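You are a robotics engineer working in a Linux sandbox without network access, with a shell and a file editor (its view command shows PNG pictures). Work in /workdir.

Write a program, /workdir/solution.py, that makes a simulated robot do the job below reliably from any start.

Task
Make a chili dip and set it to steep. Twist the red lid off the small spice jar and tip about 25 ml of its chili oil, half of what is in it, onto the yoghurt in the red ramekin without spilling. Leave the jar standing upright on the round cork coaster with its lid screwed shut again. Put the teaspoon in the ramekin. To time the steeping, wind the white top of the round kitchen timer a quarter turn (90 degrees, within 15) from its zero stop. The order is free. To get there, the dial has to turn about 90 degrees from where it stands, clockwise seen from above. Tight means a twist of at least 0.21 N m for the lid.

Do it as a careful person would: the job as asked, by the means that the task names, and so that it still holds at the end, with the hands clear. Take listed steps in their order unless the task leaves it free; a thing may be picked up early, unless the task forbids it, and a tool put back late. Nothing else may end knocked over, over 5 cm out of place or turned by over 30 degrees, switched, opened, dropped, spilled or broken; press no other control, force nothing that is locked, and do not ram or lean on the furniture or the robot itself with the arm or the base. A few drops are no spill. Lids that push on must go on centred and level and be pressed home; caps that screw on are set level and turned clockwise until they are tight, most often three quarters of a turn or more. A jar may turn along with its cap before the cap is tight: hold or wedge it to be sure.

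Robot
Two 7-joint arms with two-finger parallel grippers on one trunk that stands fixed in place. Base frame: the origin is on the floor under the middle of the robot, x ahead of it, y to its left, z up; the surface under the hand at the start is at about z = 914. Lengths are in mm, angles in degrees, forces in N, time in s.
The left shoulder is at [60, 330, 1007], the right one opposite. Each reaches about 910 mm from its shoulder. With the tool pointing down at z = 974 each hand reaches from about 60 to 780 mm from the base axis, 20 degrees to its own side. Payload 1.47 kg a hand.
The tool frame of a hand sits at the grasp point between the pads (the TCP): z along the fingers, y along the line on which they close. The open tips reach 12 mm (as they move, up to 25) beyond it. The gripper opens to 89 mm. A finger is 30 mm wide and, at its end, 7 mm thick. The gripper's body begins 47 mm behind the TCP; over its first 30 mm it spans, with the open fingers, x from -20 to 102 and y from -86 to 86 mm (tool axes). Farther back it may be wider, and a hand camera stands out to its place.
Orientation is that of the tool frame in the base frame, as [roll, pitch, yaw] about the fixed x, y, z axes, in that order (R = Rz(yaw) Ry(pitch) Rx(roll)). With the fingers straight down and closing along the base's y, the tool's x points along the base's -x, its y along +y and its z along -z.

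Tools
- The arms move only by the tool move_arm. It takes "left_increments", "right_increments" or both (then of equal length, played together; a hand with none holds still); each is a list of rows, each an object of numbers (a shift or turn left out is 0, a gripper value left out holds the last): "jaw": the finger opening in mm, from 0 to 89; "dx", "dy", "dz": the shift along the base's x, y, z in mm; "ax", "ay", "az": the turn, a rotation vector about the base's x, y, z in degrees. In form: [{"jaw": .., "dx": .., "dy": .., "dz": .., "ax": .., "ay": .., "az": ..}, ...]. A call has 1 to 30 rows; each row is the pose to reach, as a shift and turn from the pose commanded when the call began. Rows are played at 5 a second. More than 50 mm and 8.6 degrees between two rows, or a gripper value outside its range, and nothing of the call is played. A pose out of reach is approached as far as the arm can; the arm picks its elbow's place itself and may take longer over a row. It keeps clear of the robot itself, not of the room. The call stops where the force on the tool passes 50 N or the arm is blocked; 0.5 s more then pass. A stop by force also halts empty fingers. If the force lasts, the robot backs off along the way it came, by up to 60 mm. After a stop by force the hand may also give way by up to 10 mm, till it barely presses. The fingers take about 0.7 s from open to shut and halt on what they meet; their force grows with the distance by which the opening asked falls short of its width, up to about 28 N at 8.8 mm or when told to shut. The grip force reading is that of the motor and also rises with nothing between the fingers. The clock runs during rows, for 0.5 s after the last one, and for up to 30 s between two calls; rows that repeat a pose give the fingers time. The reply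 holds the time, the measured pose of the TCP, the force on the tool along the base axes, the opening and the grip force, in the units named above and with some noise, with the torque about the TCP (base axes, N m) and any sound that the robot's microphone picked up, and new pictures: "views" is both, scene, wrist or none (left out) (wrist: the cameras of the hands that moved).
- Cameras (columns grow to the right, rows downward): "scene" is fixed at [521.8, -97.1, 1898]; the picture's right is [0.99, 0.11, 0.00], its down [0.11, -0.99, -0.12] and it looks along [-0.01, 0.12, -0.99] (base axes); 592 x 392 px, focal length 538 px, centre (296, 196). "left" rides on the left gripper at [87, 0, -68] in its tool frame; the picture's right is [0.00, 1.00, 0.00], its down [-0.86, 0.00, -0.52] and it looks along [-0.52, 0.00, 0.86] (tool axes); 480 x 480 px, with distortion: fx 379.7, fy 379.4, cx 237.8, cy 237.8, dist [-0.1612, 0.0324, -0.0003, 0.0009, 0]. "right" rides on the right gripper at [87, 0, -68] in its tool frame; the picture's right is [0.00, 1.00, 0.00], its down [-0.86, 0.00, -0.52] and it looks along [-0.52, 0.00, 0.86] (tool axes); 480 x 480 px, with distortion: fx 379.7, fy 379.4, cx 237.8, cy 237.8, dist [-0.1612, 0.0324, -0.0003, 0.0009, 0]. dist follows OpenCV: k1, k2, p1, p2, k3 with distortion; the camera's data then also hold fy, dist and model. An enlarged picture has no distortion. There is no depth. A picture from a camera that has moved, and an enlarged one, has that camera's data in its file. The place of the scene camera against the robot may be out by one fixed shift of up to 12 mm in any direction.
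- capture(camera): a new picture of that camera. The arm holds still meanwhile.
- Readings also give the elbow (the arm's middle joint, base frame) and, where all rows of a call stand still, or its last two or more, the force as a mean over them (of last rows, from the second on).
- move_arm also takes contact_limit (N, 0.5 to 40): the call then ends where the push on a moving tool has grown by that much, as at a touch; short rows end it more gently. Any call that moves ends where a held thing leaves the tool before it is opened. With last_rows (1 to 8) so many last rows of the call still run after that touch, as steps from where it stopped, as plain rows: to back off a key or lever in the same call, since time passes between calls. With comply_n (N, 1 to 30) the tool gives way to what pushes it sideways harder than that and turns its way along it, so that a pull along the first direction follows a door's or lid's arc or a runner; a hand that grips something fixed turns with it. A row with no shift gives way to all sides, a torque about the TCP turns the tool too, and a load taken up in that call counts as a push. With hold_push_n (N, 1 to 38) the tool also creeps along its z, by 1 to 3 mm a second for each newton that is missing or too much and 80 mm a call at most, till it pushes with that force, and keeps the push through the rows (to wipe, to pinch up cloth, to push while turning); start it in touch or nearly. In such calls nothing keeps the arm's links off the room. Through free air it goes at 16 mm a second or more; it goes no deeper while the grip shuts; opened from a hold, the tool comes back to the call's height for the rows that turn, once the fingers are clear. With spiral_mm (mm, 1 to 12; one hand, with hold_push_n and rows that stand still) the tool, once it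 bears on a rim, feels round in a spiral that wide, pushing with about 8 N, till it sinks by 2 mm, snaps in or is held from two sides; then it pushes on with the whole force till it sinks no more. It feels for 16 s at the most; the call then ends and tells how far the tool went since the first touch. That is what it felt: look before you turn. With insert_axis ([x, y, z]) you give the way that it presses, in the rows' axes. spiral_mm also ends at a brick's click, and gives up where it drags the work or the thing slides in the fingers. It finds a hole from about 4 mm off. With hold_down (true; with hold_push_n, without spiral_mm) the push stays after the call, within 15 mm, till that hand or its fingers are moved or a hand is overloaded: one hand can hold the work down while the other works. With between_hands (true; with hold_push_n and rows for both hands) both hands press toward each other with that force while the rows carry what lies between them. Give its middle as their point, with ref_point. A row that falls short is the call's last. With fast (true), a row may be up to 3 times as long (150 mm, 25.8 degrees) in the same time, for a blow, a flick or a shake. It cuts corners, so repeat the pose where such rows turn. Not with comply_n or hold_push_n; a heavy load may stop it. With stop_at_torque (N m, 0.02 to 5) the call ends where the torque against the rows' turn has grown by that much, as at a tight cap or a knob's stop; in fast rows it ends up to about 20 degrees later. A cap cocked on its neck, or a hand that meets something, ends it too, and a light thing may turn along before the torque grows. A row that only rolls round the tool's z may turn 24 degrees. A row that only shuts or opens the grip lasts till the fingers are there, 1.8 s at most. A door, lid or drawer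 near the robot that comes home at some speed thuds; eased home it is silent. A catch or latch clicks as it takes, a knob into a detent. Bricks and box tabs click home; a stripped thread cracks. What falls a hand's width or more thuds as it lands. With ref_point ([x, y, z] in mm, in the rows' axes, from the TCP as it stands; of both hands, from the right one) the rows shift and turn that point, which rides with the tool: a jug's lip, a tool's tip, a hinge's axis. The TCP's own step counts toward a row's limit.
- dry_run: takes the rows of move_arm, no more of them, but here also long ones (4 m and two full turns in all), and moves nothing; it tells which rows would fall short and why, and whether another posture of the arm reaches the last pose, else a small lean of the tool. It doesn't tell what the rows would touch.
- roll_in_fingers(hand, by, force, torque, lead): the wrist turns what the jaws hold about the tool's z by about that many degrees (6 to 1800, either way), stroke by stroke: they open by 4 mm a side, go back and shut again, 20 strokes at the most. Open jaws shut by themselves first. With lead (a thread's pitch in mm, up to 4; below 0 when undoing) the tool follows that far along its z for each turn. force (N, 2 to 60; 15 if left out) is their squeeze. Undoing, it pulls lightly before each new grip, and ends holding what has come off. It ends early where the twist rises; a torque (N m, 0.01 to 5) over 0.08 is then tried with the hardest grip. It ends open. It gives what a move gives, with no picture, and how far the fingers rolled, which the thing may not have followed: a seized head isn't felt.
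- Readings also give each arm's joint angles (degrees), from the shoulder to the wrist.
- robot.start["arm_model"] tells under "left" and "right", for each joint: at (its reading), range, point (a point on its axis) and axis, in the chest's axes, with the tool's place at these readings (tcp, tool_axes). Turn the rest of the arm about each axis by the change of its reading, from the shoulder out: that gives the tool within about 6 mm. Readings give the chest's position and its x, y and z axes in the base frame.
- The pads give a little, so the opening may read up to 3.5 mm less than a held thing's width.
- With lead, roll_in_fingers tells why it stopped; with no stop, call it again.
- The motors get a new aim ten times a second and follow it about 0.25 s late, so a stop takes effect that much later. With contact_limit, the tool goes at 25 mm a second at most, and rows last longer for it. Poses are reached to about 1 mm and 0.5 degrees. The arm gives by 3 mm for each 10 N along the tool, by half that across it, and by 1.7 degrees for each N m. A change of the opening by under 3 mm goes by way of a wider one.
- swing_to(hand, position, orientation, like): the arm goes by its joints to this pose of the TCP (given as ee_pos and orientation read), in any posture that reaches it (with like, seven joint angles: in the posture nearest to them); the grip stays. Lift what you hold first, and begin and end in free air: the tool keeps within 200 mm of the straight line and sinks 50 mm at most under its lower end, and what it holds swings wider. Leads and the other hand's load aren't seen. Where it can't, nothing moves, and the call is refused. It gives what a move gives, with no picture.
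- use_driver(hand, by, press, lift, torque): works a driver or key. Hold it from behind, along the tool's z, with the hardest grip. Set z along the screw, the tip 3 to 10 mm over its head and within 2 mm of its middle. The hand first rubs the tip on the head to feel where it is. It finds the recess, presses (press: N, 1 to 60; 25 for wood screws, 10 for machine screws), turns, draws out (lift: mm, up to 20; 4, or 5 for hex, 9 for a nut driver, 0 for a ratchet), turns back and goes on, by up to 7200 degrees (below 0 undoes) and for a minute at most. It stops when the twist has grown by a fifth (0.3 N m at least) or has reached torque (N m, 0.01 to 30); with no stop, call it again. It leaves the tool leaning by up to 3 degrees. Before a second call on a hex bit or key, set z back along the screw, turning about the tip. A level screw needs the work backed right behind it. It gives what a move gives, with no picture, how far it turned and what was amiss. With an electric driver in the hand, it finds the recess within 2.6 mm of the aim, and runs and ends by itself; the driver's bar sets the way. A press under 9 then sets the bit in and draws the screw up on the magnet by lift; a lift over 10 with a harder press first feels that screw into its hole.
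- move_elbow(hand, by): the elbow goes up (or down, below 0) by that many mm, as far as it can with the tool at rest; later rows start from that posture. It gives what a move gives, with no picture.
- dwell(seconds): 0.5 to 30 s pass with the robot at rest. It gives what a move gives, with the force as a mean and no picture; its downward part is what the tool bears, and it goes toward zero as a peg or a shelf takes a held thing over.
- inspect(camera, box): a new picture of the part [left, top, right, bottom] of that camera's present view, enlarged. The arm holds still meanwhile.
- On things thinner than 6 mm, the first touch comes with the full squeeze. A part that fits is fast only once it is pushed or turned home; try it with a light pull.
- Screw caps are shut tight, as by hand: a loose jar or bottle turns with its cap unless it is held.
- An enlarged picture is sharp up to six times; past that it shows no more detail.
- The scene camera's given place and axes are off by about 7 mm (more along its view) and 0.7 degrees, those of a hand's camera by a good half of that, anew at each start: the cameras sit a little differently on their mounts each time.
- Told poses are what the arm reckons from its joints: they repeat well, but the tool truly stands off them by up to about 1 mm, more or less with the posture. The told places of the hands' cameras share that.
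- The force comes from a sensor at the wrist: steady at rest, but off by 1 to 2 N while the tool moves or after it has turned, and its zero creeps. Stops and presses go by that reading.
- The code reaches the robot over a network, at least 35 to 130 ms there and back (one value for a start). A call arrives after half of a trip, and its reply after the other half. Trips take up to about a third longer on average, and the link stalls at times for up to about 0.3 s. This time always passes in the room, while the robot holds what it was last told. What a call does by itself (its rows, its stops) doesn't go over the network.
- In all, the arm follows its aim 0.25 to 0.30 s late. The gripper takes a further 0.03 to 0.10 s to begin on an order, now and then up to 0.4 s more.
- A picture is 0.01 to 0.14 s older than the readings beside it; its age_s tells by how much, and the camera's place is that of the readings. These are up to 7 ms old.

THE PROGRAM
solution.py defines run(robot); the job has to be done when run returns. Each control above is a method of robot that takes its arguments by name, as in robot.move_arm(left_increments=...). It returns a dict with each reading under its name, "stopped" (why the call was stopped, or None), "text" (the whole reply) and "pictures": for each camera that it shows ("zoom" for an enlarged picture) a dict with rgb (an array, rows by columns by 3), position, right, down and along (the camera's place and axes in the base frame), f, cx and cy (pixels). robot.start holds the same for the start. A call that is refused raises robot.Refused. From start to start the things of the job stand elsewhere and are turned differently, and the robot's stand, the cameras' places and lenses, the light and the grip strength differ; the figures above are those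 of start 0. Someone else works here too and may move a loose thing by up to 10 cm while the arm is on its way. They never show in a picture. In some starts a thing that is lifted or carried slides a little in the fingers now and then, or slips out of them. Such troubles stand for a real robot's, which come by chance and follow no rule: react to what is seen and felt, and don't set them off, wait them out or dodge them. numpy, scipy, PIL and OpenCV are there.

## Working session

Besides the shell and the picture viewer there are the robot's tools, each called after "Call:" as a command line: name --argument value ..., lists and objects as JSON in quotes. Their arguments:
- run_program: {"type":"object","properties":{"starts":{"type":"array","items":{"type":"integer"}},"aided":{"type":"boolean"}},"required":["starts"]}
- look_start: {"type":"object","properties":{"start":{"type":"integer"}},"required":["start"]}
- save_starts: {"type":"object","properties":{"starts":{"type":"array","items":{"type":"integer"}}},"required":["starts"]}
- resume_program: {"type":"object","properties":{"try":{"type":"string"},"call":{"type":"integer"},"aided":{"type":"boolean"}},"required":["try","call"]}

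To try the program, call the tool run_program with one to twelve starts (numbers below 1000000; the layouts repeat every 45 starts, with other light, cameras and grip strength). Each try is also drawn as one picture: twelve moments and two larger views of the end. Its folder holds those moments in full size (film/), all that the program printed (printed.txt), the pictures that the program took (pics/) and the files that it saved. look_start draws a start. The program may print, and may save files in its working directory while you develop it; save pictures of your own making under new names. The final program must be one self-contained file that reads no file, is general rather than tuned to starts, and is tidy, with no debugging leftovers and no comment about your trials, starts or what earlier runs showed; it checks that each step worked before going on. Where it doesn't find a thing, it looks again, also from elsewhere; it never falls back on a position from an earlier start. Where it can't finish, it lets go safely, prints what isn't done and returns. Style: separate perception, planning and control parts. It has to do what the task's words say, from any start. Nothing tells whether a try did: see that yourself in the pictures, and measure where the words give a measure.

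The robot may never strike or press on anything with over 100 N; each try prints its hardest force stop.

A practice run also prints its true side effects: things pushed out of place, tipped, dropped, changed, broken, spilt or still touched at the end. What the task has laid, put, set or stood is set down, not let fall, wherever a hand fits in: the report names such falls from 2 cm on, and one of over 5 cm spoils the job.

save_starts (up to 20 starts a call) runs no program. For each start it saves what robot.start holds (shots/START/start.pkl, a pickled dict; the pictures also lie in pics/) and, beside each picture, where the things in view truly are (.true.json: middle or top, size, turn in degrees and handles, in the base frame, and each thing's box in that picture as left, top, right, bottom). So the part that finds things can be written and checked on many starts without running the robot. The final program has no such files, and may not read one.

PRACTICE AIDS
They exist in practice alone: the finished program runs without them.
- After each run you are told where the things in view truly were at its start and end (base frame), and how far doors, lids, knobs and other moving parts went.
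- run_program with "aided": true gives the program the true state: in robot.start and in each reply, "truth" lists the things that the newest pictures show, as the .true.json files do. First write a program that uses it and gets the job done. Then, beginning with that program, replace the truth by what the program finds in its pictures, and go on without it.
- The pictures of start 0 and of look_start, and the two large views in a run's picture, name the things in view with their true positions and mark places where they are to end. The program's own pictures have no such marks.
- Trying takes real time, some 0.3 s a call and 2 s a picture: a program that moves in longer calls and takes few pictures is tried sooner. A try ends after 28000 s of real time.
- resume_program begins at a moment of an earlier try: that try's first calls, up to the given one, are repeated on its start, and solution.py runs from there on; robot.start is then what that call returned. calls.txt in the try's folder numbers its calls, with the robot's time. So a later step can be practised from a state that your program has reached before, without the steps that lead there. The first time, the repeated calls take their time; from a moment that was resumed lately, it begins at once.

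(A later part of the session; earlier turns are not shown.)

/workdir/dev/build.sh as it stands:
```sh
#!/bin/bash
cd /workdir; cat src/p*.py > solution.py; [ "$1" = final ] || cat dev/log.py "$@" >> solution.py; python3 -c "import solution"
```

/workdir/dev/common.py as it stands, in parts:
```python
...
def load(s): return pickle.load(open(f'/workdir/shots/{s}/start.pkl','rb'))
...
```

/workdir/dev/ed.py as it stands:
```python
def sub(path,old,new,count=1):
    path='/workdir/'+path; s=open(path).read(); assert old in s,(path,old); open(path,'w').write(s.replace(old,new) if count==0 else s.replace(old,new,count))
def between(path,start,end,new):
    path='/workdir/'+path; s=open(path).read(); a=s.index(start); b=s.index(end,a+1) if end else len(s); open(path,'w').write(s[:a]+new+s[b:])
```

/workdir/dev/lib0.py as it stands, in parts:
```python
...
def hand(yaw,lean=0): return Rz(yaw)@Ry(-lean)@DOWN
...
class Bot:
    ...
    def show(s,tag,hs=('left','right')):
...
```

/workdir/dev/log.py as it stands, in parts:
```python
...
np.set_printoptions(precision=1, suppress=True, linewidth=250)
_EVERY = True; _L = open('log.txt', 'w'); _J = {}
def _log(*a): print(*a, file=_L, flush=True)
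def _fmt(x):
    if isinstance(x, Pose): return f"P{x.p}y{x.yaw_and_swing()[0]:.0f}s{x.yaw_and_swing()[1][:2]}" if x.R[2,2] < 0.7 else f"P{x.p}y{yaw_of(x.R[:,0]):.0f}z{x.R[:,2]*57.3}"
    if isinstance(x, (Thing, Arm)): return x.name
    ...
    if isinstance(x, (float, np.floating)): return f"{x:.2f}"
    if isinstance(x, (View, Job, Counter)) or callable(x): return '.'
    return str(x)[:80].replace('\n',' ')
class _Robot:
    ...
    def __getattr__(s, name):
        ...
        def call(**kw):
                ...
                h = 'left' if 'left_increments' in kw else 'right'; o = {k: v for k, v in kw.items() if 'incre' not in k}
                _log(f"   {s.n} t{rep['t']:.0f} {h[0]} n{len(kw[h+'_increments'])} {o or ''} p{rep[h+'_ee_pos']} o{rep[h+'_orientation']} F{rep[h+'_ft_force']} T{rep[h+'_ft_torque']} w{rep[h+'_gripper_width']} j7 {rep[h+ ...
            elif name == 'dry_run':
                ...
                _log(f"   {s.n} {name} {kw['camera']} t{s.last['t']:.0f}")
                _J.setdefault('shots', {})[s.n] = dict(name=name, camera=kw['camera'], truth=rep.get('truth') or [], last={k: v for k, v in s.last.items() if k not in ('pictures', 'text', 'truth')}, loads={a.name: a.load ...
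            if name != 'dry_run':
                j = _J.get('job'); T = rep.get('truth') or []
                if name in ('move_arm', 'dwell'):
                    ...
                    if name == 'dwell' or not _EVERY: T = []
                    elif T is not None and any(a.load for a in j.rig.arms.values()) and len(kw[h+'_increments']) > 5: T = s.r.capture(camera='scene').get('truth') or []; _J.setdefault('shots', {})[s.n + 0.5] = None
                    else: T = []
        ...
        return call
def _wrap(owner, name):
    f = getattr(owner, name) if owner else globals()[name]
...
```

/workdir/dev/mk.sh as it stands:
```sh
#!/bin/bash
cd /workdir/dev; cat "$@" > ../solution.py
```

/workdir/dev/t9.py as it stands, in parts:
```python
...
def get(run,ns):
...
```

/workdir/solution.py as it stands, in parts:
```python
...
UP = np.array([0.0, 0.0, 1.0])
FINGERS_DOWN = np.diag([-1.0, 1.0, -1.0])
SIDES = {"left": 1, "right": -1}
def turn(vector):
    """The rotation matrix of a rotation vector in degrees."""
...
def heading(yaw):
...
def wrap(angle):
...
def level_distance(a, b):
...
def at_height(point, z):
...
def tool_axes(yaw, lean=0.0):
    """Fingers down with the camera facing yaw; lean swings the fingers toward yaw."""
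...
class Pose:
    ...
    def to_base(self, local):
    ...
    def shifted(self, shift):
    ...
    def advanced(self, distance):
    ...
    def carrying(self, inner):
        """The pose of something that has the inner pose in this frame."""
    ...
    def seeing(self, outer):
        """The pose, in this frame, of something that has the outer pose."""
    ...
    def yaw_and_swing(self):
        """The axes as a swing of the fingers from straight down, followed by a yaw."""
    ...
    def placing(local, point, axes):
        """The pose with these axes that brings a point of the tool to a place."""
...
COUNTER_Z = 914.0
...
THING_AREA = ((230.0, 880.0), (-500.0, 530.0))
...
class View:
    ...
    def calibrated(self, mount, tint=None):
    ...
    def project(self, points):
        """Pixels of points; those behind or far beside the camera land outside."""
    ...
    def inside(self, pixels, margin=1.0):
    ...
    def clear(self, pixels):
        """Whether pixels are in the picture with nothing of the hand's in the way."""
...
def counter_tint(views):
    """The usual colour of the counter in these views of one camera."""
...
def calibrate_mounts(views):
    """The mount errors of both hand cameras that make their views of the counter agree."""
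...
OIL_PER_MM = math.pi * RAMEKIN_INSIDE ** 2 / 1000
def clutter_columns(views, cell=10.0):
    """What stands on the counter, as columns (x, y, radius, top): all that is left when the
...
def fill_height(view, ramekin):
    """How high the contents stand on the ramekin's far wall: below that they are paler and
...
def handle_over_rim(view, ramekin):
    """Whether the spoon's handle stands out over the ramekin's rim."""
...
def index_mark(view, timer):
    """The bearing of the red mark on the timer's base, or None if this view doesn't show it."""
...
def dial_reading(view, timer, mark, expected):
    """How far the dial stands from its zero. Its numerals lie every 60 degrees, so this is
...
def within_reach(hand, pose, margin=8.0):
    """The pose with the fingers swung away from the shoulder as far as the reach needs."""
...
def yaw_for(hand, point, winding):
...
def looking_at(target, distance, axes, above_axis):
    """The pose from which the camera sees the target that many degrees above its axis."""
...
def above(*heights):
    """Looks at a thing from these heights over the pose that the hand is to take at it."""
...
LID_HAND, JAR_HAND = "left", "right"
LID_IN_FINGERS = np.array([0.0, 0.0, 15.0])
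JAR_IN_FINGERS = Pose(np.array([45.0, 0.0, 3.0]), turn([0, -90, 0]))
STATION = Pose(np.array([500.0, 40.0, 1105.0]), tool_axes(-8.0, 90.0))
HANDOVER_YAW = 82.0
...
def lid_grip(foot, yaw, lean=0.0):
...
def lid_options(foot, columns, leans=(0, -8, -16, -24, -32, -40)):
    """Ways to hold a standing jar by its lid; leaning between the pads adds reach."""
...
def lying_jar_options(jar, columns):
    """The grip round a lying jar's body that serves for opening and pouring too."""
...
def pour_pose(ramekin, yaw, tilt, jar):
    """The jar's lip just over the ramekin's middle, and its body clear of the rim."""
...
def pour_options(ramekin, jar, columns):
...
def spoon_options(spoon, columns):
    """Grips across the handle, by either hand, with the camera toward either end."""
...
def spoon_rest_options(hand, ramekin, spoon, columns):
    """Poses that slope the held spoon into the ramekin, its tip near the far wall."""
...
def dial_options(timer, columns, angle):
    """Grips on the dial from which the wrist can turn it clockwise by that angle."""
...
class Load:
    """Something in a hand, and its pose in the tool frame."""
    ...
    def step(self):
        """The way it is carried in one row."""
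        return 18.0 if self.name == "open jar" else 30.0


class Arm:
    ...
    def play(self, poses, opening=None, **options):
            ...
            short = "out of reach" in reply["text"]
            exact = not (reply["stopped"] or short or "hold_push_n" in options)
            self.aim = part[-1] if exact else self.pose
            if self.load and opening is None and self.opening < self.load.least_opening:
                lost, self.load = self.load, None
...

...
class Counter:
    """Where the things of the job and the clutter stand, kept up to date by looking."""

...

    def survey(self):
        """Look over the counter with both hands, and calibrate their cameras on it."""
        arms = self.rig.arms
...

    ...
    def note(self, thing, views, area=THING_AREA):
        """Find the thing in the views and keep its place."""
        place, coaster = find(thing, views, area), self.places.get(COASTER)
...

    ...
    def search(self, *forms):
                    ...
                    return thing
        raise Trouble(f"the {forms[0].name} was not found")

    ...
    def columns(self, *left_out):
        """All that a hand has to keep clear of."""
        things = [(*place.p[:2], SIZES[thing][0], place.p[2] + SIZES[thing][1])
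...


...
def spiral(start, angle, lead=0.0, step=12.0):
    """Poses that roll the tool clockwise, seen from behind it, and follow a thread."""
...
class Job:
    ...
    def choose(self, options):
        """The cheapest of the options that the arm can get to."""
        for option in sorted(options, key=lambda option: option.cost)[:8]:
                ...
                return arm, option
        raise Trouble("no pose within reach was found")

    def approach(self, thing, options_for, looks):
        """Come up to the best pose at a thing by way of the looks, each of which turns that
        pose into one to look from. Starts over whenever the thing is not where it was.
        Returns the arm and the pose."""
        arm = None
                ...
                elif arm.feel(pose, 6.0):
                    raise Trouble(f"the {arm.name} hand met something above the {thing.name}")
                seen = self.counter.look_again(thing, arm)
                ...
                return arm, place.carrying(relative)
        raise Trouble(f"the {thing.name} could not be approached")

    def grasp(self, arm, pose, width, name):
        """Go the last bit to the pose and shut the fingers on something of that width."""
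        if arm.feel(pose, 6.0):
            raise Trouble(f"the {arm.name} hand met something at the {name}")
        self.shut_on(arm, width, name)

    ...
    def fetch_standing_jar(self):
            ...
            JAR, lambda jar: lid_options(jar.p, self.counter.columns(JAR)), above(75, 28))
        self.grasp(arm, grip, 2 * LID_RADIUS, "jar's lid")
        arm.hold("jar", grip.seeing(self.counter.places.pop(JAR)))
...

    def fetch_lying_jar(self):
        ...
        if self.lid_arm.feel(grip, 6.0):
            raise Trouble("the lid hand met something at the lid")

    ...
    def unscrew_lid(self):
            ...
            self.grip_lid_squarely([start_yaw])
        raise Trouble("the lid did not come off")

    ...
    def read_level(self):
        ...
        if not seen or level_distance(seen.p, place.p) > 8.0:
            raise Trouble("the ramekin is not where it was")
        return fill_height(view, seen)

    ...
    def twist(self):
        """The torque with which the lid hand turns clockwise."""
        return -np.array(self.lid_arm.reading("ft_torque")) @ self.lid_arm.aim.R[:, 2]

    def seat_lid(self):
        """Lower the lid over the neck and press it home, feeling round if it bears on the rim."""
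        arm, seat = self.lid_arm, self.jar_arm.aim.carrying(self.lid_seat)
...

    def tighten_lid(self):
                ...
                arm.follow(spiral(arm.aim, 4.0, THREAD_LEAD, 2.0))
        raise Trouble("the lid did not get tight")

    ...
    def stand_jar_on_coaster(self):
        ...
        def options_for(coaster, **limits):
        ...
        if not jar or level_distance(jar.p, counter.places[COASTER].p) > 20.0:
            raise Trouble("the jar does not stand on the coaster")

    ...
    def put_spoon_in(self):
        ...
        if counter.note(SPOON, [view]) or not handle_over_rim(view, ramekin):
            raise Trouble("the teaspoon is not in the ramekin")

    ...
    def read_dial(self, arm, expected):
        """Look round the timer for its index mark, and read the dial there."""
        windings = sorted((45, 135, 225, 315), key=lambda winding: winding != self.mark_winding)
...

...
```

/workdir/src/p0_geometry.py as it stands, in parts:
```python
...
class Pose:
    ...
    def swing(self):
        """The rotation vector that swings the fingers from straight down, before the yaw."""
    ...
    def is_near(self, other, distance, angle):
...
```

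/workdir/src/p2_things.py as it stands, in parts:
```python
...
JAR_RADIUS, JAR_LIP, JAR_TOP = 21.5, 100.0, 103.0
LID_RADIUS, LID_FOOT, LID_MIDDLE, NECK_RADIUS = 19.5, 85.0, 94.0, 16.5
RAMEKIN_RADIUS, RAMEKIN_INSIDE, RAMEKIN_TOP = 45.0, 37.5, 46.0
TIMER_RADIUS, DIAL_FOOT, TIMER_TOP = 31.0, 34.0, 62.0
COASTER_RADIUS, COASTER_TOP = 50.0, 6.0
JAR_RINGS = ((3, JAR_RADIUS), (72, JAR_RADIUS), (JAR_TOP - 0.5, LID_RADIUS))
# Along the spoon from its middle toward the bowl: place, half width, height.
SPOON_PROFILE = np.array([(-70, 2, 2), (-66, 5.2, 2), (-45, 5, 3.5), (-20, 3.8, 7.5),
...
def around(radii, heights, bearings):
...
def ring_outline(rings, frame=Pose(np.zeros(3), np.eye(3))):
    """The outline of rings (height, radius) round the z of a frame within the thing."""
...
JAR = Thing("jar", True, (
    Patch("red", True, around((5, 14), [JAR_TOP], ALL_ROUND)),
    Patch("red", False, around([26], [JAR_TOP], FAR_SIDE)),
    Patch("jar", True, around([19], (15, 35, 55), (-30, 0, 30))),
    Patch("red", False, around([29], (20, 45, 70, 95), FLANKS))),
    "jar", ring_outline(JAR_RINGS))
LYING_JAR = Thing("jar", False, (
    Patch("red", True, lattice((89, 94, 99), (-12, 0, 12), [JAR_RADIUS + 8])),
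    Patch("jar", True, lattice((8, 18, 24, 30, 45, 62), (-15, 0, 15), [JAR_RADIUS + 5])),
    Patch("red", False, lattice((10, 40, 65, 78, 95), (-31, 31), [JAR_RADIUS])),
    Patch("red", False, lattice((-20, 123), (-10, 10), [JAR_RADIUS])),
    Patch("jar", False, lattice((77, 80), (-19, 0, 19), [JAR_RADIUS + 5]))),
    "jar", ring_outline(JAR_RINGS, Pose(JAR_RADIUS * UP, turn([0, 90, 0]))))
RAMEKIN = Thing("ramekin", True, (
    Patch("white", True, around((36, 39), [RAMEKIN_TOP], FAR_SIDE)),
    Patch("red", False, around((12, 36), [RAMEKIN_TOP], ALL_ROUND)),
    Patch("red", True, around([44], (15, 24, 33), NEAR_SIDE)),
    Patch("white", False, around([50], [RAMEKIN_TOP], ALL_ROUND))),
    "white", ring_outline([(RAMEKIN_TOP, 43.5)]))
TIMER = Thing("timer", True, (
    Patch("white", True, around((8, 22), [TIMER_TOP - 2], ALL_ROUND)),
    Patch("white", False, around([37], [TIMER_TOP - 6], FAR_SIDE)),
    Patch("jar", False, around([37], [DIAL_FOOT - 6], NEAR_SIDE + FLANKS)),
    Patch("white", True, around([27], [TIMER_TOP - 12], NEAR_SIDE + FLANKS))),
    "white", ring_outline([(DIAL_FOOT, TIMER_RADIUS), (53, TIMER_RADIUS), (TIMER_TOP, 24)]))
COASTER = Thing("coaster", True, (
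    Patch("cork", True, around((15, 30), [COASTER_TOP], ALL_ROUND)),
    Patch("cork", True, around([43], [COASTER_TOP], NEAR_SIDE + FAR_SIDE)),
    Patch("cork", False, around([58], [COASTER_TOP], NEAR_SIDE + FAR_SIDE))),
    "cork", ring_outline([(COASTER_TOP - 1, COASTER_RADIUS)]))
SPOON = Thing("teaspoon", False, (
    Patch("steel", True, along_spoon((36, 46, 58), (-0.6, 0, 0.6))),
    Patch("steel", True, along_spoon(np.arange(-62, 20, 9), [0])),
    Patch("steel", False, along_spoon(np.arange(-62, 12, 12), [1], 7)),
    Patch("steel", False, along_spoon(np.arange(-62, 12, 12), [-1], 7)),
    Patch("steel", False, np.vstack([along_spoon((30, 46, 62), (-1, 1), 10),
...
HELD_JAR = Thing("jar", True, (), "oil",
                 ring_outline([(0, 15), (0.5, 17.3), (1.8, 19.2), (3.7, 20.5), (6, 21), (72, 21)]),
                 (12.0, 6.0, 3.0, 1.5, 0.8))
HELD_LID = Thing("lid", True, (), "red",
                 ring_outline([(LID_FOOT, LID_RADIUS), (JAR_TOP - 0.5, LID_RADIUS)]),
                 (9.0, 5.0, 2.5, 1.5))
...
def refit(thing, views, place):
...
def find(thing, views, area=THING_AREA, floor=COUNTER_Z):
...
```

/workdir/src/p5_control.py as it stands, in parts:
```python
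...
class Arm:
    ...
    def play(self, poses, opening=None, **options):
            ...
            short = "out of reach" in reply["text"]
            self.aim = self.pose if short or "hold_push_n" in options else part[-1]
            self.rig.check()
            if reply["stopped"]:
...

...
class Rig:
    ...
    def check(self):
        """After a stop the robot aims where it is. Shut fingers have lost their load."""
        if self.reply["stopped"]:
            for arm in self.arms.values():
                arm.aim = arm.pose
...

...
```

```bash
cd /workdir && python3 - <<'EOF'
import sys; sys.path.insert(0,'/workdir/dev')
from ed import *
sub('src/p5_control.py','''            self.aim = self.pose if short or "hold_push_n" in options else part[-1]
''','''            exact = not (reply["stopped"] or short or "hold_push_n" in options)
            self.aim = part[-1] if exact else self.pose
''')
sub('src/p5_control.py','''        """After a stop the robot aims where it is. Shut fingers have lost their load."""
        if self.reply["stopped"]:
''','''        """Some stops change the aim of both arms. Fingers that have shut have lost their load."""
        if "now the measured" in self.reply["text"]:
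''')
EOF
cat > src/p6_task.py <<'EOF'


# ======================================================================================
# The job: knowing where things are
# ======================================================================================

# Poses of the left hand as (x, y, z, yaw, lean); the right hand mirrors them.
PARKING = (270, 400, 1250, 70, 0)
STANDING_BY = (430, 400, 1180, 0, 0)
VIEWPOINTS = ((420, 60, 1230, 20, -5), (470, 170, 1250, 100, -20), (500, 120, 1260, 165, -35),
              (520, 300, 1300, 185, -35), (440, 250, 1240, 250, -10), (350, 330, 1230, 20, 0))
# The room that each thing takes, as columns: place along its x, radius and height.
BULKS = {JAR: [(0, JAR_RADIUS, JAR_TOP)],
         LYING_JAR: [(along, 28, 2 * JAR_RADIUS) for along in (20, 50, 80)],
         RAMEKIN: [(0, RAMEKIN_RADIUS, RAMEKIN_TOP)],
         TIMER: [(0, TIMER_RADIUS, TIMER_TOP)],
         COASTER: [(0, COASTER_RADIUS, COASTER_TOP)],
         SPOON: [(along, 20, 14) for along in (-50, -17, 17, 50)]}


def mirrored(hand, x, y, z, yaw, lean):
    return Pose(np.array([x, y * SIDES[hand], z], float), tool_axes(yaw * SIDES[hand], lean))


def park(arm):
    """Take the hand out of the other's way; a jar stays as upright as it is."""
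    if arm.holds("jar", "open jar"):
        point = mirrored(arm.name, *STANDING_BY).p
        yaw = yaw_for(arm.name, point, max(arm.winding, 45.0))
        arm.travel(Pose(point, turn([0, 0, yaw - arm.aim.yaw]) @ arm.aim.R))
    else:
        arm.travel(mirrored(arm.name, *PARKING))


class Counter:
    """Where the things of the job and the clutter stand, kept up to date by looking."""

    def __init__(self, rig):
        self.rig, self.places, self.clutter = rig, {}, np.zeros((0, 4))

    def survey(self):
        """Look over the counter with both hands, and calibrate their cameras on it."""
        arms, views = self.rig.arms, self.tour()
        mounts = calibrate_mounts(views)
        for arm in arms.values():
            arm.mount = mounts[arm.name]
            arm.tint = counter_tint([view for view in views if view.camera == arm.name])
        views = [view.calibrated(mounts[view.camera], arms[view.camera].tint) for view in views]
        for thing in (COASTER, RAMEKIN, TIMER, SPOON):
            self.note(thing, views)
        if not self.note(JAR, views):
            self.note(LYING_JAR, views)
        clutter = clutter_columns(views)
        for x, y, radius, _ in self.columns():
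            clutter = clutter[np.linalg.norm(clutter[:, :2] - (x, y), axis=1) > radius + 15.0]
        self.clutter = clutter

    def tour(self):
        """Views of the whole counter, from each hand that holds no jar."""
        views = []
        for arm in reversed(self.rig.arms.values()):
            park(arm)
        for arm in self.rig.arms.values():
            if not arm.holds("jar", "open jar"):
                for viewpoint in VIEWPOINTS:
                    arm.travel(mirrored(arm.name, *viewpoint))
                    views.append(arm.look())
                park(arm)
        return views

    def note(self, thing, views, area=THING_AREA):
        """Find the thing in the views and keep its place."""
        place, coaster = find(thing, views, area), self.places.get(COASTER)
        if (place and coaster and thing.name == "jar"
                and level_distance(place.p, coaster.p) < COASTER_RADIUS):
            place = find(thing, views, area, COUNTER_Z + COASTER_TOP)
        if place:
            self.places[thing] = place
        return place

    def note_near(self, thing, view):
        """Find the thing about its last place; one that is partly hidden counts only there."""
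        last, span = self.places[thing], 140.0 if thing.is_round else 200.0
        place = self.note(thing, [view], [(at - span, at + span) for at in last.p[:2]])
        if place:
            return place
        place, agreed = refit(thing, [view], last)
        return last if agreed > 0.5 and place.is_near(last, 5.0, 4.0) else None

    def look_again(self, thing, arm):
        """The thing's place in a new picture, or None; its round neighbours are noted too."""
        view = arm.look()
        for other, place in list(self.places.items()):
            if other is not thing and other.is_round and view.inside(view.project(place.p)):
                self.note_near(other, view)
        return self.note_near(thing, view)

    def clear_look(self, arm, middle, radius, axes):
        return clear_look(arm.name, middle, radius, axes, arm.opening, arm.load, self.columns())

    def look_round(self, thing, arm):
        """Look on all sides of the thing's last place, and forget that if it doesn't show."""
        middle, axes = self.places[thing].p + 20 * UP, arm.aim.R
        for bearing in (0, 120, 240):
            pose = self.clear_look(arm, middle + 60 * heading(bearing), 110.0, axes)
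            if arm.can_reach(pose):
                arm.travel(pose)
                if self.look_again(thing, arm):
                    return
        del self.places[thing]

    def search(self, *forms):
        """Which of these forms of a thing is there; the hands look round if none is known."""
        for thing in forms:
            if thing in self.places:
                return thing
        views = self.tour()
        for thing in forms:
            if self.note(thing, views):
                return thing
        raise Trouble(f"the {forms[0].name} was not found")

    def place_of(self, thing):
        return self.places[self.search(thing)]

    def columns(self, *left_out):
        """All that a hand has to keep clear of."""
        things = [(*place.to_base([along, 0, 0])[:2], radius, place.p[2] + height)
                  for thing, place in self.places.items() if thing not in left_out
                  for along, radius, height in BULKS[thing]]
        return np.vstack([self.clutter, np.reshape(things, (-1, 4))])


# ======================================================================================
# The job: moves that its steps share
# ======================================================================================

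class Work:
    def __init__(self, rig, counter):
        self.rig, self.counter = rig, counter

    def choose(self, options):
        """The cheapest of the options that the arm can get to."""
        for option in sorted(options, key=lambda option: option.cost)[:8]:
            arm = self.rig.arms[option.hand]
            if arm.can_reach(option.pose):
                return arm, option
        raise Trouble("no pose within reach was found")

    def approach(self, thing, options_for, looks):
        """Come up to the best pose at a thing by way of the looks, each of which turns that
        pose into one to look from. Starts over whenever the thing is not where it was.
        Returns the arm and the pose."""
        arm, unseen_at = None, None
        for _ in range(6):
            place = self.counter.place_of(thing)
            chosen, option = self.choose(options_for(place))
            if arm not in (None, chosen):
                park(arm)
            arm, relative = chosen, place.seeing(option.pose)
            for look in looks:
                pose = within_reach(arm.name, look(place, place.carrying(relative)))
                if arm.load or look is looks[0]:
                    arm.travel(pose, None if arm.load else 89.0)
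                else:
                    arm.open(option.opening)
                    if arm.feel(pose, 6.0):
                        raise Trouble(f"the {arm.name} hand met something above the {thing.name}")
                seen = self.counter.look_again(thing, arm)
                if not seen and look is looks[0]:
                    self.counter.look_round(thing, arm)
                elif not seen:
                    # Found twice at one place from afar, it is only hidden from here.
                    seen = place if unseen_at and unseen_at.is_near(place, 5.0, 4.0) else None
                    unseen_at = place
                if not (seen and seen.is_near(place, 12.0, 8.0)):
                    break
                place = seen
            else:
                return arm, place.carrying(relative)
        raise Trouble(f"the {thing.name} could not be approached")

    @staticmethod
    def grasp(arm, pose, name, width):
        """Go the last bit to the pose and shut the fingers on something of that width."""
        if arm.feel(pose, 6.0):
            raise Trouble(f"the {arm.name} hand met something at the {name}")
        arm.shut_on(name, width)

    @staticmethod
    def set_down(arm, goal):
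        """Lower the load until it bears on what lies under it, and let go of it there."""
        arm.travel(goal.shifted(25 * UP))
        if not arm.feel(goal.shifted(-12 * UP), 3.0, 1.5) or arm.aim.p[2] > goal.p[2] + 12.0:
            raise Trouble(f"the {arm.load.name} found nothing level to stand on")
        arm.open(arm.opening + 30.0)
        arm.rise(25.0)
        arm.rise(50.0, 15.0)

    def put_aside(self, arm, suits=lambda pose: True):
        """Set the load down on a free part of the counter, in a pose of the hand that suits."""
        columns = self.counter.columns()
        options = resting_options(arm.name, arm.load, free_spot(columns), columns)
        _, option = self.choose([option for option in options if suits(option.pose)])
        self.set_down(arm, option.pose)
        park(arm)

    def free_hands(self):
        """Set down what is still held. An open jar that cannot be stood up stays in the hand."""
        for arm in self.rig.arms.values():
            if arm.holds("open jar"):
                park(arm)
        for arm in self.rig.arms.values():
            if arm.load and not arm.holds("open jar"):
                self.put_aside(arm)

    def withdraw(self):
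        """Take the empty hands back from whatever they were at."""
        for arm in self.rig.arms.values():
            if not arm.load and arm.aim.p[2] < STATION.p[2] + 110.0:
                arm.open(min(89.0, max(arm.opening + 15.0, 30.0)))
                arm.move(within_reach(arm.name, arm.aim.advanced(-70.0)), 10.0)
            if not arm.load:
                park(arm)


# ======================================================================================
# The job: the jar
# ======================================================================================

OIL_WANTED, OIL_PER_DEGREE, FIRST_TILT, LAST_TILT = 25.0, 2.2, 81.0, 87.5
THREAD_LEAD, THREAD_TURN, TIGHT_TWIST = 4.0, 285.0, 0.31
LID_RISE = THREAD_LEAD * THREAD_TURN / 360.0
GIVE_PER_NEWTON = 0.35
STATION_GATE = Pose(np.array([400.0, -80.0, 1160.0]), tool_axes(-8.0, 45.0))
LID_REST = Pose(np.array([370.0, 330.0, 1100.0]), tool_axes(250.0))


class JarWork(Work):
    """The jar is opened and shut at a station in the air, where the jar hand holds it."""

    def __init__(self, rig, counter):
        super().__init__(rig, counter)
        self.lid_arm, self.jar_arm = rig.arms[LID_HAND], rig.arms[JAR_HAND]
        self.lid_on, self.tight = True, True
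        self.felt_offset = np.zeros(3)
        self.yoghurt_level, self.tilt = None, None

    @property
    def foot(self):
        """The foot of the jar at the station, corrected by what the lid hand has felt."""
        return self.jar_arm.pose.to_base(self.jar_arm.load.pose.p) + self.felt_offset

    # ---------------------------------------------------------------- to and from the station

    def present(self):
        """Bring the jar to the station from wherever it is."""
        if not self.jar_arm.load:
            if not self.lid_on:
                raise Trouble("the open jar is no longer in the hand")
            self.felt_offset = np.zeros(3)
            if self.lid_arm.load or self.counter.search(JAR, LYING_JAR) is JAR:
                self.fetch_standing()
            else:
                self.fetch_lying()
        if not self.jar_arm.aim.is_near(STATION, 10.0, 5.0):
            self.jar_arm.travel(STATION_GATE)
            self.jar_arm.move(STATION, 8.0)
        self.jar_arm.check_grip(HELD_JAR, 1.0)

    def fetch_standing(self):
        arm, counter = self.lid_arm, self.counter
        if not arm.load:
            _, grip = self.approach(JAR, lambda jar: lid_options(jar.p, counter.columns(JAR)),
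                                    above(75, 28))
            self.grasp(arm, grip, "jar's lid", 2 * LID_RADIUS)
            arm.hold("jar", counter.places.pop(JAR))
        lean = -Pose(arm.aim.p, arm.load.resting).swing[1]
        arm.travel(lid_grip(STATION.carrying(JAR_IN_FINGERS).p, HANDOVER_YAW, lean))
        arm.settle()
        self.jar_arm.travel(STATION_GATE, 89.0)
        self.jar_arm.move(STATION.advanced(-70.0), 25.0)
        self.grasp(self.jar_arm, STATION, "jar", 2 * JAR_RADIUS - 1.0)
        self.jar_arm.hold("jar", STATION.carrying(JAR_IN_FINGERS), FINGERS_DOWN)
        arm.open(60.0)

    def lift_lying(self, **choice):
        counter = self.counter
        arm, grip = self.approach(
            LYING_JAR, lambda jar: lying_jar_options(jar, counter.columns(LYING_JAR), **choice),
            above(130, 50))
        self.grasp(arm, grip, "jar", 2 * JAR_RADIUS - 1.0)
        arm.hold("jar", counter.places.pop(LYING_JAR).carrying(JAR_WHEN_LYING))
        return arm

    def fetch_lying(self):
        """A jar that lies awkwardly for the jar hand is first laid down another way."""
        counter = self.counter
        option, = lying_jar_options(counter.places[LYING_JAR], counter.columns(LYING_JAR))
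        if option.cost > 100.0 or not self.jar_arm.can_reach(option.pose):
            arm = self.lift_lying(hands=SIDES, flips=(0.0, 180.0))
            self.put_aside(arm, lambda pose: pose.carrying(arm.load.pose).R[1, 2] > 0.7)
        self.lift_lying()

    def hand_back(self):
        """The lid hand takes the jar from the station; by the body unless the lid is tight."""
        arm, counter = self.lid_arm, self.counter
        if arm.load:
            park(self.jar_arm)
            self.put_aside(arm)
        best = cheapest(lid_options(counter.place_of(COASTER).p + COASTER_TOP * UP,
                                    counter.columns(COASTER)))
        self.present()
        self.reach_for_lid()
        depth, width = (0.0, 2 * LID_RADIUS) if self.tight else (24.0, 2 * JAR_RADIUS - 1.0)
        arm.swing_round(lid_grip(self.foot, HANDOVER_YAW, -best.pose.swing[1]))
        self.grasp(arm, arm.aim.shifted(-depth * UP), "jar", width)
        arm.hold("jar", Pose(self.foot, np.eye(3)))
        self.jar_arm.open(89.0)
        self.jar_arm.move(STATION.advanced(-70.0))
        self.jar_arm.move(STATION_GATE, 25.0)
        park(self.jar_arm)

    # ---------------------------------------------------------------- the lid

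    def reach_for_lid(self):
        """Bring the open lid hand round the lid."""
        arm, grip = self.lid_arm, lid_grip(self.foot, HANDOVER_YAW)
        if np.linalg.norm(arm.aim.to_base(LID_IN_FINGERS) - self.foot - LID_MIDDLE * UP) < 15.0:
            arm.open(58.0)
            return
        arm.travel(grip.shifted(45 * UP), 70.0)
        if arm.feel(grip, 6.0):
            raise Trouble("the lid hand met something at the lid")

    def grip_lid_squarely(self, yaw):
        """Grip the lid from that side and give way to the force along the closing line, so
        that the wrist comes onto the lid's axis."""
        arm = self.lid_arm
        self.reach_for_lid()
        arm.swing_round(lid_grip(self.foot, yaw))
        arm.settle()
        before = arm.steady_force()
        arm.shut_on("lid", 2 * LID_RADIUS)
        for _ in range(4):
            push = (arm.steady_force() - before) @ arm.aim.R[:, 1]
            if abs(push) < 1.0:
                break
            arm.move(arm.aim.shifted(GIVE_PER_NEWTON * push * arm.aim.R[:, 1]))
        self.felt_offset += at_height(arm.aim.p - self.foot, 0.0)

    def take_lid_off(self):
        arm = self.lid_arm
        self.grip_lid_squarely(HANDOVER_YAW)
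        for _ in range(3):
            self.grip_lid_squarely(HANDOVER_YAW - 90.0)
            self.tight = False
            arm.follow(spiral(arm.aim, -THREAD_TURN, THREAD_LEAD))
            seat = arm.aim
            if not arm.feel(seat.shifted(25 * UP), 7.0, 2.5):
                arm.hold("lid", Pose(self.foot + (25.0 + LID_RISE) * UP, np.eye(3)))
                self.lid_on, self.jar_arm.load.name = False, "open jar"
                return
            arm.move(seat)
        raise Trouble("the lid did not come off")

    def seat_lid(self):
        """Lower the lid over the neck and press it home, feeling round if it bears on the rim."""
        arm, yaw = self.lid_arm, HANDOVER_YAW - 90.0 + THREAD_TURN
        arm.travel(lid_grip(self.foot + 100 * UP, yaw))
        arm.check_grip(HELD_LID, 2.0)
        seat = Pose.placing(arm.load.pose.p, self.foot + LID_RISE * UP, tool_axes(yaw))
        arm.move(seat.shifted(25 * UP))
        arm.settle()
        arm.feel(seat, 4.0, 1.5)
        arm.play([arm.aim] * 12, hold_push_n=6.0)
        if arm.aim.p[2] > seat.p[2] + 5.0:
            arm.play([arm.aim] * 3, hold_push_n=9.0, spiral_mm=6.0)
        if arm.aim.p[2] > seat.p[2] + 7.0:
            raise Trouble("the lid did not go over the jar's neck")
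        self.lid_on, self.jar_arm.load.name, arm.load = True, "jar", None

    def twist(self):
        """The torque with which the lid hand turns clockwise."""
        self.rig.wait(0.7)
        return -np.array(self.lid_arm.reading("ft_torque")) @ self.lid_arm.aim.R[:, 2]

    def tighten_lid(self):
        """Turn the lid, stroke by stroke, until it takes the full twist; returns the angle."""
        arm, turned = self.lid_arm, 0.0
        for _ in range(3):
            self.grip_lid_squarely(HANDOVER_YAW + 90.0)
            slack, winding = self.twist(), arm.winding
            stopped = arm.play(spiral(arm.aim, 145.0, THREAD_LEAD, 5.0), stop_at_torque=0.2)
            for _ in range(8 if stopped else 0):
                if self.twist() - slack > TIGHT_TWIST:
                    return turned + winding - arm.winding
                arm.follow(spiral(arm.aim, 4.0, THREAD_LEAD, 2.0))
            turned += winding - arm.winding
        raise Trouble("the lid did not get tight")

    # ---------------------------------------------------------------- the oil

    def read_level(self):
        place = self.counter.places[RAMEKIN]
        view = self.jar_arm.look_closely(place.p + 35 * UP, 62.0)
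        seen = self.counter.note(RAMEKIN, [view])
        if not seen or level_distance(seen.p, place.p) > 8.0:
            raise Trouble("the ramekin is not where it was")
        return fill_height(view, seen)

    def tip(self, yaw, tilt):
        """Tip the jar slowly to that tilt, let the oil run, and come back."""
        arm, ramekin, watching = self.jar_arm, self.counter.places[RAMEKIN], self.jar_arm.aim
        tipping = [pour_pose(ramekin, yaw, angle, arm.load.pose)
                   for angle in np.linspace(66.0, tilt, 20)]
        arm.move(tipping[0], 8.0)
        try:
            arm.follow(tipping)
            self.rig.wait(7.0)
            self.tilt = tilt
            arm.follow(tipping[::-2])
            self.rig.wait(1.0)
        finally:
            arm.move(tipping[0], 4.0)
            arm.move(watching, 8.0)

    # ---------------------------------------------------------------- the steps

    def open(self):
        for thing in (RAMEKIN, COASTER):
            self.counter.search(thing)
        self.present()
        self.take_lid_off()

    def pour(self):
        """Tip the jar a little farther each time, until the level has risen far enough."""
        arm, counter = self.jar_arm, self.counter
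        if not arm.holds("open jar"):
            raise Trouble("there is no open jar to pour from")
        self.lid_arm.travel(LID_REST)
        if arm.aim.is_near(STATION, 10.0, 5.0):
            arm.move(STATION_GATE, 8.0)
        _, pose = self.approach(
            RAMEKIN, lambda ramekin: pour_options(ramekin, arm.load, counter.columns(RAMEKIN)),
            above(0))
        if self.tilt is None:
            self.yoghurt_level = self.read_level()
            self.tip(pose.yaw, FIRST_TILT)
        while True:
            missing = OIL_WANTED - OIL_PER_MM * (self.read_level() - self.yoghurt_level)
            if missing < 2.5:
                return
            if self.tilt >= LAST_TILT:
                raise Trouble("too little oil shows in the ramekin")
            self.tip(pose.yaw, min(LAST_TILT, self.tilt + min(5.0, missing / OIL_PER_DEGREE)))

    def shut(self):
        """Screw the lid on. One that went on badly before is first taken off again."""
        arm = self.lid_arm
        if self.tight:
            return
        self.present()
        if self.lid_on:
            self.take_lid_off()
        if not arm.holds("lid"):
            raise Trouble("the lid is no longer in the hand")
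        self.seat_lid()
        arm.follow(spiral(arm.aim, 190.0, axis_point=self.foot), hold_push_n=5.0,
                   stop_at_torque=0.3)
        if self.tighten_lid() < 30.0:
            raise Trouble("the lid is tight too soon to sit level")
        self.tight = True

    def stand_on_coaster(self):
        arm, counter = self.lid_arm, self.counter
        if not arm.holds("jar"):
            self.hand_back()
        _, goal = self.approach(
            COASTER,
            lambda coaster: resting_options(arm.name, arm.load, coaster.p + COASTER_TOP * UP,
                                            counter.columns(COASTER)),
            [lambda coaster, pose: counter.clear_look(arm, coaster.p, 60.0, pose.R)] + above(25))
        self.set_down(arm, goal)
        counter.places[JAR] = Pose(counter.places[COASTER].p + COASTER_TOP * UP, np.eye(3))
        arm.open(89.0)
        if self.lid_on and not counter.look_again(JAR, arm):
            counter.look_round(JAR, arm)
        park(arm)
        if (counter.search(JAR, LYING_JAR) is not JAR
                or level_distance(counter.places[JAR].p, counter.place_of(COASTER).p) > 22.0):
            raise Trouble("the jar does not stand on the coaster")


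# ======================================================================================
# The job: the teaspoon
# ======================================================================================

class SpoonWork(Work):
    def pick_up(self):
        """Pinch the handle where it arches off the counter, with the fingertips just clear."""
        counter = self.counter
        arm, grip = self.approach(
            SPOON, lambda spoon: spoon_options(spoon, counter.columns(SPOON), self.rig.free_hands),
            above(130, 40))
        if arm.feel(grip.shifted(20 * UP), 4.0) or not arm.feel(grip.shifted(-5 * UP), 3.0, 1.0):
            raise Trouble("the fingertips did not find the counter beside the teaspoon")
        arm.move(arm.aim.shifted(0.6 * UP))
        arm.shut_on("teaspoon", 8.0, 6.0)
        arm.hold("teaspoon", counter.places.pop(SPOON))
        return arm

    def is_in_ramekin(self, arm, yaw):
        """Whether the handle shows over the rim, and no spoon lies on the counter there."""
        for aside in (0.0, 40.0, -40.0):
            middle = self.counter.places[RAMEKIN].p + RAMEKIN_TOP * UP
            arm.travel(self.counter.clear_look(arm, middle, 100.0, tool_axes(yaw + aside)))
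            view = arm.look()
            ramekin = self.counter.note_near(RAMEKIN, view) or self.counter.places[RAMEKIN]
            if self.counter.note(SPOON, [view]):
                return False
            if handle_over_rim(view, ramekin):
                return True
        return False

    def put_in_ramekin(self):
        counter = self.counter
        holders = [arm for arm in self.rig.arms.values() if arm.holds("teaspoon")]
        arm = holders[0] if holders else self.pick_up()
        _, goal = self.approach(
            RAMEKIN,
            lambda ramekin: spoon_rest_options(arm.name, arm.winding, ramekin, arm.load,
                                               counter.columns(RAMEKIN)),
            [lambda ramekin, pose: counter.clear_look(arm, ramekin.p + 40 * UP, 55.0,
                                                      tool_axes(pose.yaw))] + above(50))
        arm.feel(goal.shifted(-5 * UP), 1.5, 2.0)
        arm.open(20.0)
        arm.move(arm.aim.advanced(-35.0), 8.0)
        arm.open(89.0)
        done = self.is_in_ramekin(arm, goal.yaw)
        park(arm)
        if not done:
            raise Trouble("the teaspoon is not in the ramekin")


# ======================================================================================
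# The job: the timer
# ======================================================================================

DIAL_WANTED, DIAL_TOLERANCE, DIAL_SLACK = 93.0, 7.0, 3.0


class TimerWork(Work):
    def __init__(self, rig, counter):
        super().__init__(rig, counter)
        self.dial, self.mark_winding = 0.0, None

    def read_dial(self, arm):
        """Look round the timer for its index mark, and read the dial there."""
        for winding in sorted((45, 135, 225, 315, 90, 180, 270),
                              key=lambda winding: winding != self.mark_winding):
            middle = self.counter.place_of(TIMER).p + 35 * UP
            axes = tool_axes(yaw_for(arm.name, middle, winding), 8.0)
            pose = within_reach(arm.name, looking_at(middle, 200.0, axes, 3.0))
            if not arm.can_reach(pose):
                continue
            arm.travel(pose, 89.0)
            view = arm.look_closely(middle, 55.0)
            timer = self.counter.note(TIMER, [view])
            mark = index_mark(view, timer) if timer else None
            if mark is not None:
                self.mark_winding = winding
                return dial_reading(view, timer, mark, self.dial)
        raise Trouble("the timer's dial could not be read")

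    def turn_dial(self, angle):
        """Turn the top while pressing down on it, so that the base stays where it is."""
        counter = self.counter
        arm, grip = self.approach(
            TIMER,
            lambda timer: dial_options(timer, counter.columns(TIMER), self.rig.free_hands, angle),
            above(95, 28))
        self.grasp(arm, grip, "dial", 2 * TIMER_RADIUS)
        arm.play([arm.aim] * 10, hold_push_n=12.0)
        yaw = arm.aim.yaw
        arm.play(spiral(arm.aim, angle, step=4.0), hold_push_n=12.0, stop_at_torque=0.5)
        self.dial += wrap(yaw - arm.aim.yaw)
        arm.move(arm.aim.shifted(3 * UP))
        arm.open(89.0)
        arm.rise(35.0)
        return arm

    def wind(self):
        if abs(DIAL_WANTED - self.dial) > DIAL_TOLERANCE:
            angle = DIAL_WANTED - self.dial
            arm = self.turn_dial(angle + math.copysign(DIAL_SLACK, angle))
        else:
            arm = self.rig.arms[LID_HAND if self.counter.place_of(TIMER).p[1] > 0 else JAR_HAND]
        self.dial = self.read_dial(arm)
        park(arm)
        if abs(DIAL_WANTED - self.dial) > DIAL_TOLERANCE:
            raise Trouble(f"the dial stands at {self.dial:.0f} degrees")


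# ======================================================================================
# The job as a whole
# ======================================================================================

def attempt(work, step, tries=4):
    """Try a step until it succeeds; each step goes on from wherever it broke off."""
    for count in range(tries + 1):
        try:
            if count > 0:
                work.withdraw()
            if count < tries:
                step()
                return True
        except (Trouble, work.rig.robot.Refused) as trouble:
            print(f"Trouble: {trouble}")
    return False


def run(robot):
    rig = Rig(robot)
    counter = Counter(rig)
    jar, spoon, timer = (kind(rig, counter) for kind in (JarWork, SpoonWork, TimerWork))
    if not attempt(jar, counter.survey):
        print("Not done: anything, because the counter could not be looked over")
        return
    steps = [("opening the jar", jar, jar.open),
             ("pouring the oil", jar, jar.pour),
             ("screwing the lid on", jar, jar.shut),
             ("standing the jar on the coaster", jar, jar.stand_on_coaster),
             ("letting go of the jar and its lid", jar, jar.free_hands),
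             ("putting the teaspoon in the ramekin", spoon, spoon.put_in_ramekin),
             ("letting go of the teaspoon", spoon, spoon.free_hands),
             ("winding the timer", timer, timer.wind)]
    undone = [name for name, work, step in steps if not attempt(work, step)]
    print("Not done: " + "; ".join(undone) if undone else "The chili dip is steeping.")
EOF
python3 - <<'EOF'
import sys; sys.path.insert(0,'/workdir/dev')
from ed import *
sub('src/p2_things.py','''    "jar", ring_outline(JAR_RINGS, Pose(JAR_RADIUS * UP, turn([0, 90, 0]))))''','''    "jar", ring_outline(JAR_RINGS, JAR_WHEN_LYING))''')
sub('src/p2_things.py','''# Along the spoon from its middle''','''JAR_WHEN_LYING = Pose(JAR_RADIUS * UP, turn([0, 90, 0]))
# Along the spoon from its middle''')
# dev log
sub('dev/log.py','_EVERY = True','_EVERY = False')
sub('dev/log.py','''f"P{x.p}y{x.yaw_and_swing()[0]:.0f}s{x.yaw_and_swing()[1][:2]}"''','''f"P{x.p}y{x.yaw:.0f}s{x.swing[:2]}"''')
sub('dev/log.py','(View, Job, Counter)','(View, Work, Counter)')
sub('dev/log.py',"_J['job'].rig.arms.values()","_J['rig'].arms.values()")
sub('dev/log.py',"j = _J.get('job'); T = rep.get('truth') or []","j = _J.get('rig'); T = rep.get('truth') or []")
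sub('dev/log.py',"j.rig.arms","j.arms",0)
between('dev/log.py','def _wrap(owner',None,'''def _wrap(owner, name, loud=False):
    f = getattr(owner, name) if owner else globals()[name]
    static = owner and isinstance(owner.__dict__[name], staticmethod)
    def g(*a, **k):
        head = f"{name}({', '.join(_fmt(x) for x in a if _fmt(x) != '.')})"
        if loud: _log('>', head)
        try: r = f(*a, **k)
        except Exception as e:
            if e is not _J.get('err'): _log('!', name, repr(e))
            _J['err'] = e; raise
        if r is not None or not loud: _log('<', name if loud or name in _QUIET else head, '=', _fmt(r))
        return r
    if owner: setattr(owner, name, staticmethod(g) if static else g)
    else: globals()[name] = g
_QUIET = ('choose', 'twist', 'read_level')
for _c in (Work, JarWork, SpoonWork, TimerWork):
    for _n, _f in list(_c.__dict__.items()):
        if not _n.startswith('_') and (callable(_f) or isinstance(_f, staticmethod)): _wrap(_c, _n, _n not in _QUIET)
for _n in ('note', 'note_near', 'clear_look'): _wrap(Counter, _n)
for _n in ('look_round', 'tour'): _wrap(Counter, _n, True)
for _n in ('handle_over_rim', 'index_mark', 'dial_reading', 'calibrate_mounts'): _wrap(None, _n)
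_rh = refit_held
def refit_held(thing, view, tool, held):
    r = _rh(thing, view, tool, held); _log('< refit_held', thing.name, held.p, '->', r and r.p); return r
_ri = Rig.__init__
def _ri2(s, r): _ri(s, r); _J['rig'] = s
Rig.__init__ = _ri2
_ci = Counter.__init__
def _ci2(s, r): _ci(s, r); _J['counter'] = s
Counter.__init__ = _ci2
_run = run
def run(robot):
    r = _Robot(robot); t0 = _tm.process_time()
    try: _run(r)
    except Exception:
        _log(_tb.format_exc()); print('CRASH', _tb.format_exc().split(chr(10))[-2][:150])
    _pk.dump(dict(shots=_J.get('shots'), optics={a.name: (a.mount, a.tint) for a in _J['rig'].arms.values()}, clutter=_J['counter'].clutter), open('dev.pkl', 'wb'))
    print('sim time', r.last['t'], 'calls', r.n, 'cpu', round(_tm.process_time() - t0))
''')
EOF
dev/build.sh; cat > dev/t12.py <<'EOF'
import sys,pickle,time; sys.path.insert(0,'/workdir')
from solution import *
print(CAMERA.R.T)
print(looking_at(np.array([500,0,950.]),170,tool_axes(0,35),22).p)
s=Pose(np.array([500,0,1100.]),tool_axes(30)); print(spiral(s,190,4,axis_point=np.array([503,0,1000.]))[-1], spiral(s,-24,4)[0].yaw)
for lean in (0,-16,-40):
    g=lid_grip(np.array([600,100,914.]),50,lean); L=Load('jar',g.seeing(Pose(np.array([600,100,914.]),np.eye(3))),g.R)
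    o=cheapest(resting_options('left',L,np.array([600,0,920.]),np.zeros((0,4)))); print(o.cost,o.pose.p,o.pose.yaw,o.pose.swing,o.pose.carrying(L.pose).p)
    t=time.time(); p=clear_look('left',np.array([600,0,914.]),60,o.pose.R,39,L,np.zeros((0,4))); print('  look',p.p,p.swing,share_in_sight(p,np.array([600,0,914.])+around((30,60),[0],range(0,360,30)),parts_in_sight(39,L)),time.time()-t)
EOF
cd /tmp && python3 /workdir/dev/t12.py; cd /workdir; git status 2>/dev/null | head -1; grep -n "" solution.py | awk 'length>106' | head -5 | cut -c1-60; cat dev/hd.py dev/t9.py | cut -c1-220
```

```text
[[ 0.   1.   0. ]
 [-0.9  0.  -0.5]
 [-0.5  0.   0.9]]
[ 492.2    0.  1066.5]
Pose(p=array([ 506. ,   -0.5, 1097.9]), R=array([[ 0.9,  0.3,  0. ],
       [ 0.3, -0.9,  0. ],
       [ 0. ,  0. , -1. ]])) 41.99999999999999
13.557928508122519 [ 600.   -0. 1029.] 64.99999999999999 [0. 0. 0.] [600.  -0. 920.]
  look [ 523.7   49.4 1105.5] [0. 0. 0.] 1.0 0.05959153175354004
0.07885347365745844 [ 601.7    3.7 1028.4] 65.0 [ 0. 16.  0.] [600.   0. 920.]
  look [ 545.9   96.8 1144.7] [ 0. 16.  0.] 1.0 0.031446218490600586
0.08878582336576898 [ 604.1    8.7 1025.5] 65.0 [ 0. 40.  0.] [600.  -0. 920.]
  look [ 619.4  159.9 1098.3] [ 0. 40.  0.] 1.0 0.035680532455444336
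1815:    if isinstance(x, Pose): return f"P{x.p}y{x.yaw:.0f}
1817:    if isinstance(x, Option): return f"opt({x.cost:.0f}
1830:            extra = [x[:160] for x in rep['text'].split
1832:                h = 'left' if 'left_increments' in kw e
1833:                _log(f"   {s.n} t{rep['t']:.0f} {h[0]} 
# in-hand data: (run, n, view, truth dict, last readings)
from common import *
import re
def shots(run,G):
    D=pickle.load(open(run+'/dev.pkl','rb'))
    files=sorted(f for f in glob.glob(run+'/pics/*.png') if not os.path.basename(f).startswith('000'))
    out=[]
    for f,(n,s) in zip(files,sorted(D['shots'].items())):
        if s is None: continue
        m,t=D['optics'][s['camera']]
        v=G['View'](lp(f),s['camera'],m,t); v.file=f
        out.append((n,v,{t['name']:t for t in s['truth']},s['last'],s))
    return out
def pose_of(G,last,h):
    from scipy.spatial.transform import Rotation
    return G['Pose'](np.array(last[h+'_ee_pos']),Rotation.from_euler('xyz',last[h+'_orientation'],degrees=True).as_matrix())
from hd import *
G=src('p0','p1','p2','p3','p4','p5'); globals().update({k:v for k,v in G.items() if not k.startswith('__')})
def blockers(v,s):
    P=pose_of(G,s['last'],v.camera); w=s['last'][v.camera+'_gripper_width']
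    parts=[finger_points(w,k) for k in (-1,1)]; L=s['loads'][v.camera]
    if L: parts.append(Load(L[0],Pose(L[1],L[2])).points)
    v.blockers=[P.to_base(p) for p in parts]; return v
def get(run,ns):
    return [(blockers(v,s),T) for n,v,T,last,s in shots('/workdir/runs/'+run,G) if n in ns]
if __name__=='__main__':
  ims=[]
  for run,ns in [('018_start11',[165]),('018_start43',[166,171,174,177,180])]:
    for v,T in get(run,ns):
        if 'teaspoon' not in T: continue
        t=T['teaspoon']; foot=at_height(t['centre'],914); ah=heading(t['yaw'])
        c=[(likeness(SPOON,v,foot[None],heading(t['yaw']+k)[None]),k) for k in (0,90,180,270)]; (fit,share),k=max(c,key=lambda x:x[0][0])
        P=Pose(foot,turn([0,0,t['yaw']+k]))
        pr=[tuple(np.round([(v.read(p.colour,P.to_base(p.spots))[0]).mean(),v.read(p.colour,P.to_base(p.spots))[1].mean()],2).tolist()) for p in SPOON.patches]
        pose,ag=fit_outline(SPOON,[v],lambda x:Pose(foot+at_height(x,0),turn([0,0,t['yaw']+k+x[2]])),np.full(3,5.))
        print(run,fit,share,pr,round(ag,2),(pose.p-foot).round(1))
        m=np.dstack([v.colours['steel']*255,v.colours['steel']*255,v.blocked*0.5]).astype(np.uint8).copy()
        for q in v.project(P.to_base(spoon_outline(v,P))): cv2.circle(m,tuple(int(a) for a in q),0,(255,0,0))
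        ims+= [m]
  sheet(ims[:6],3,'/workdir/view/a.png')
```

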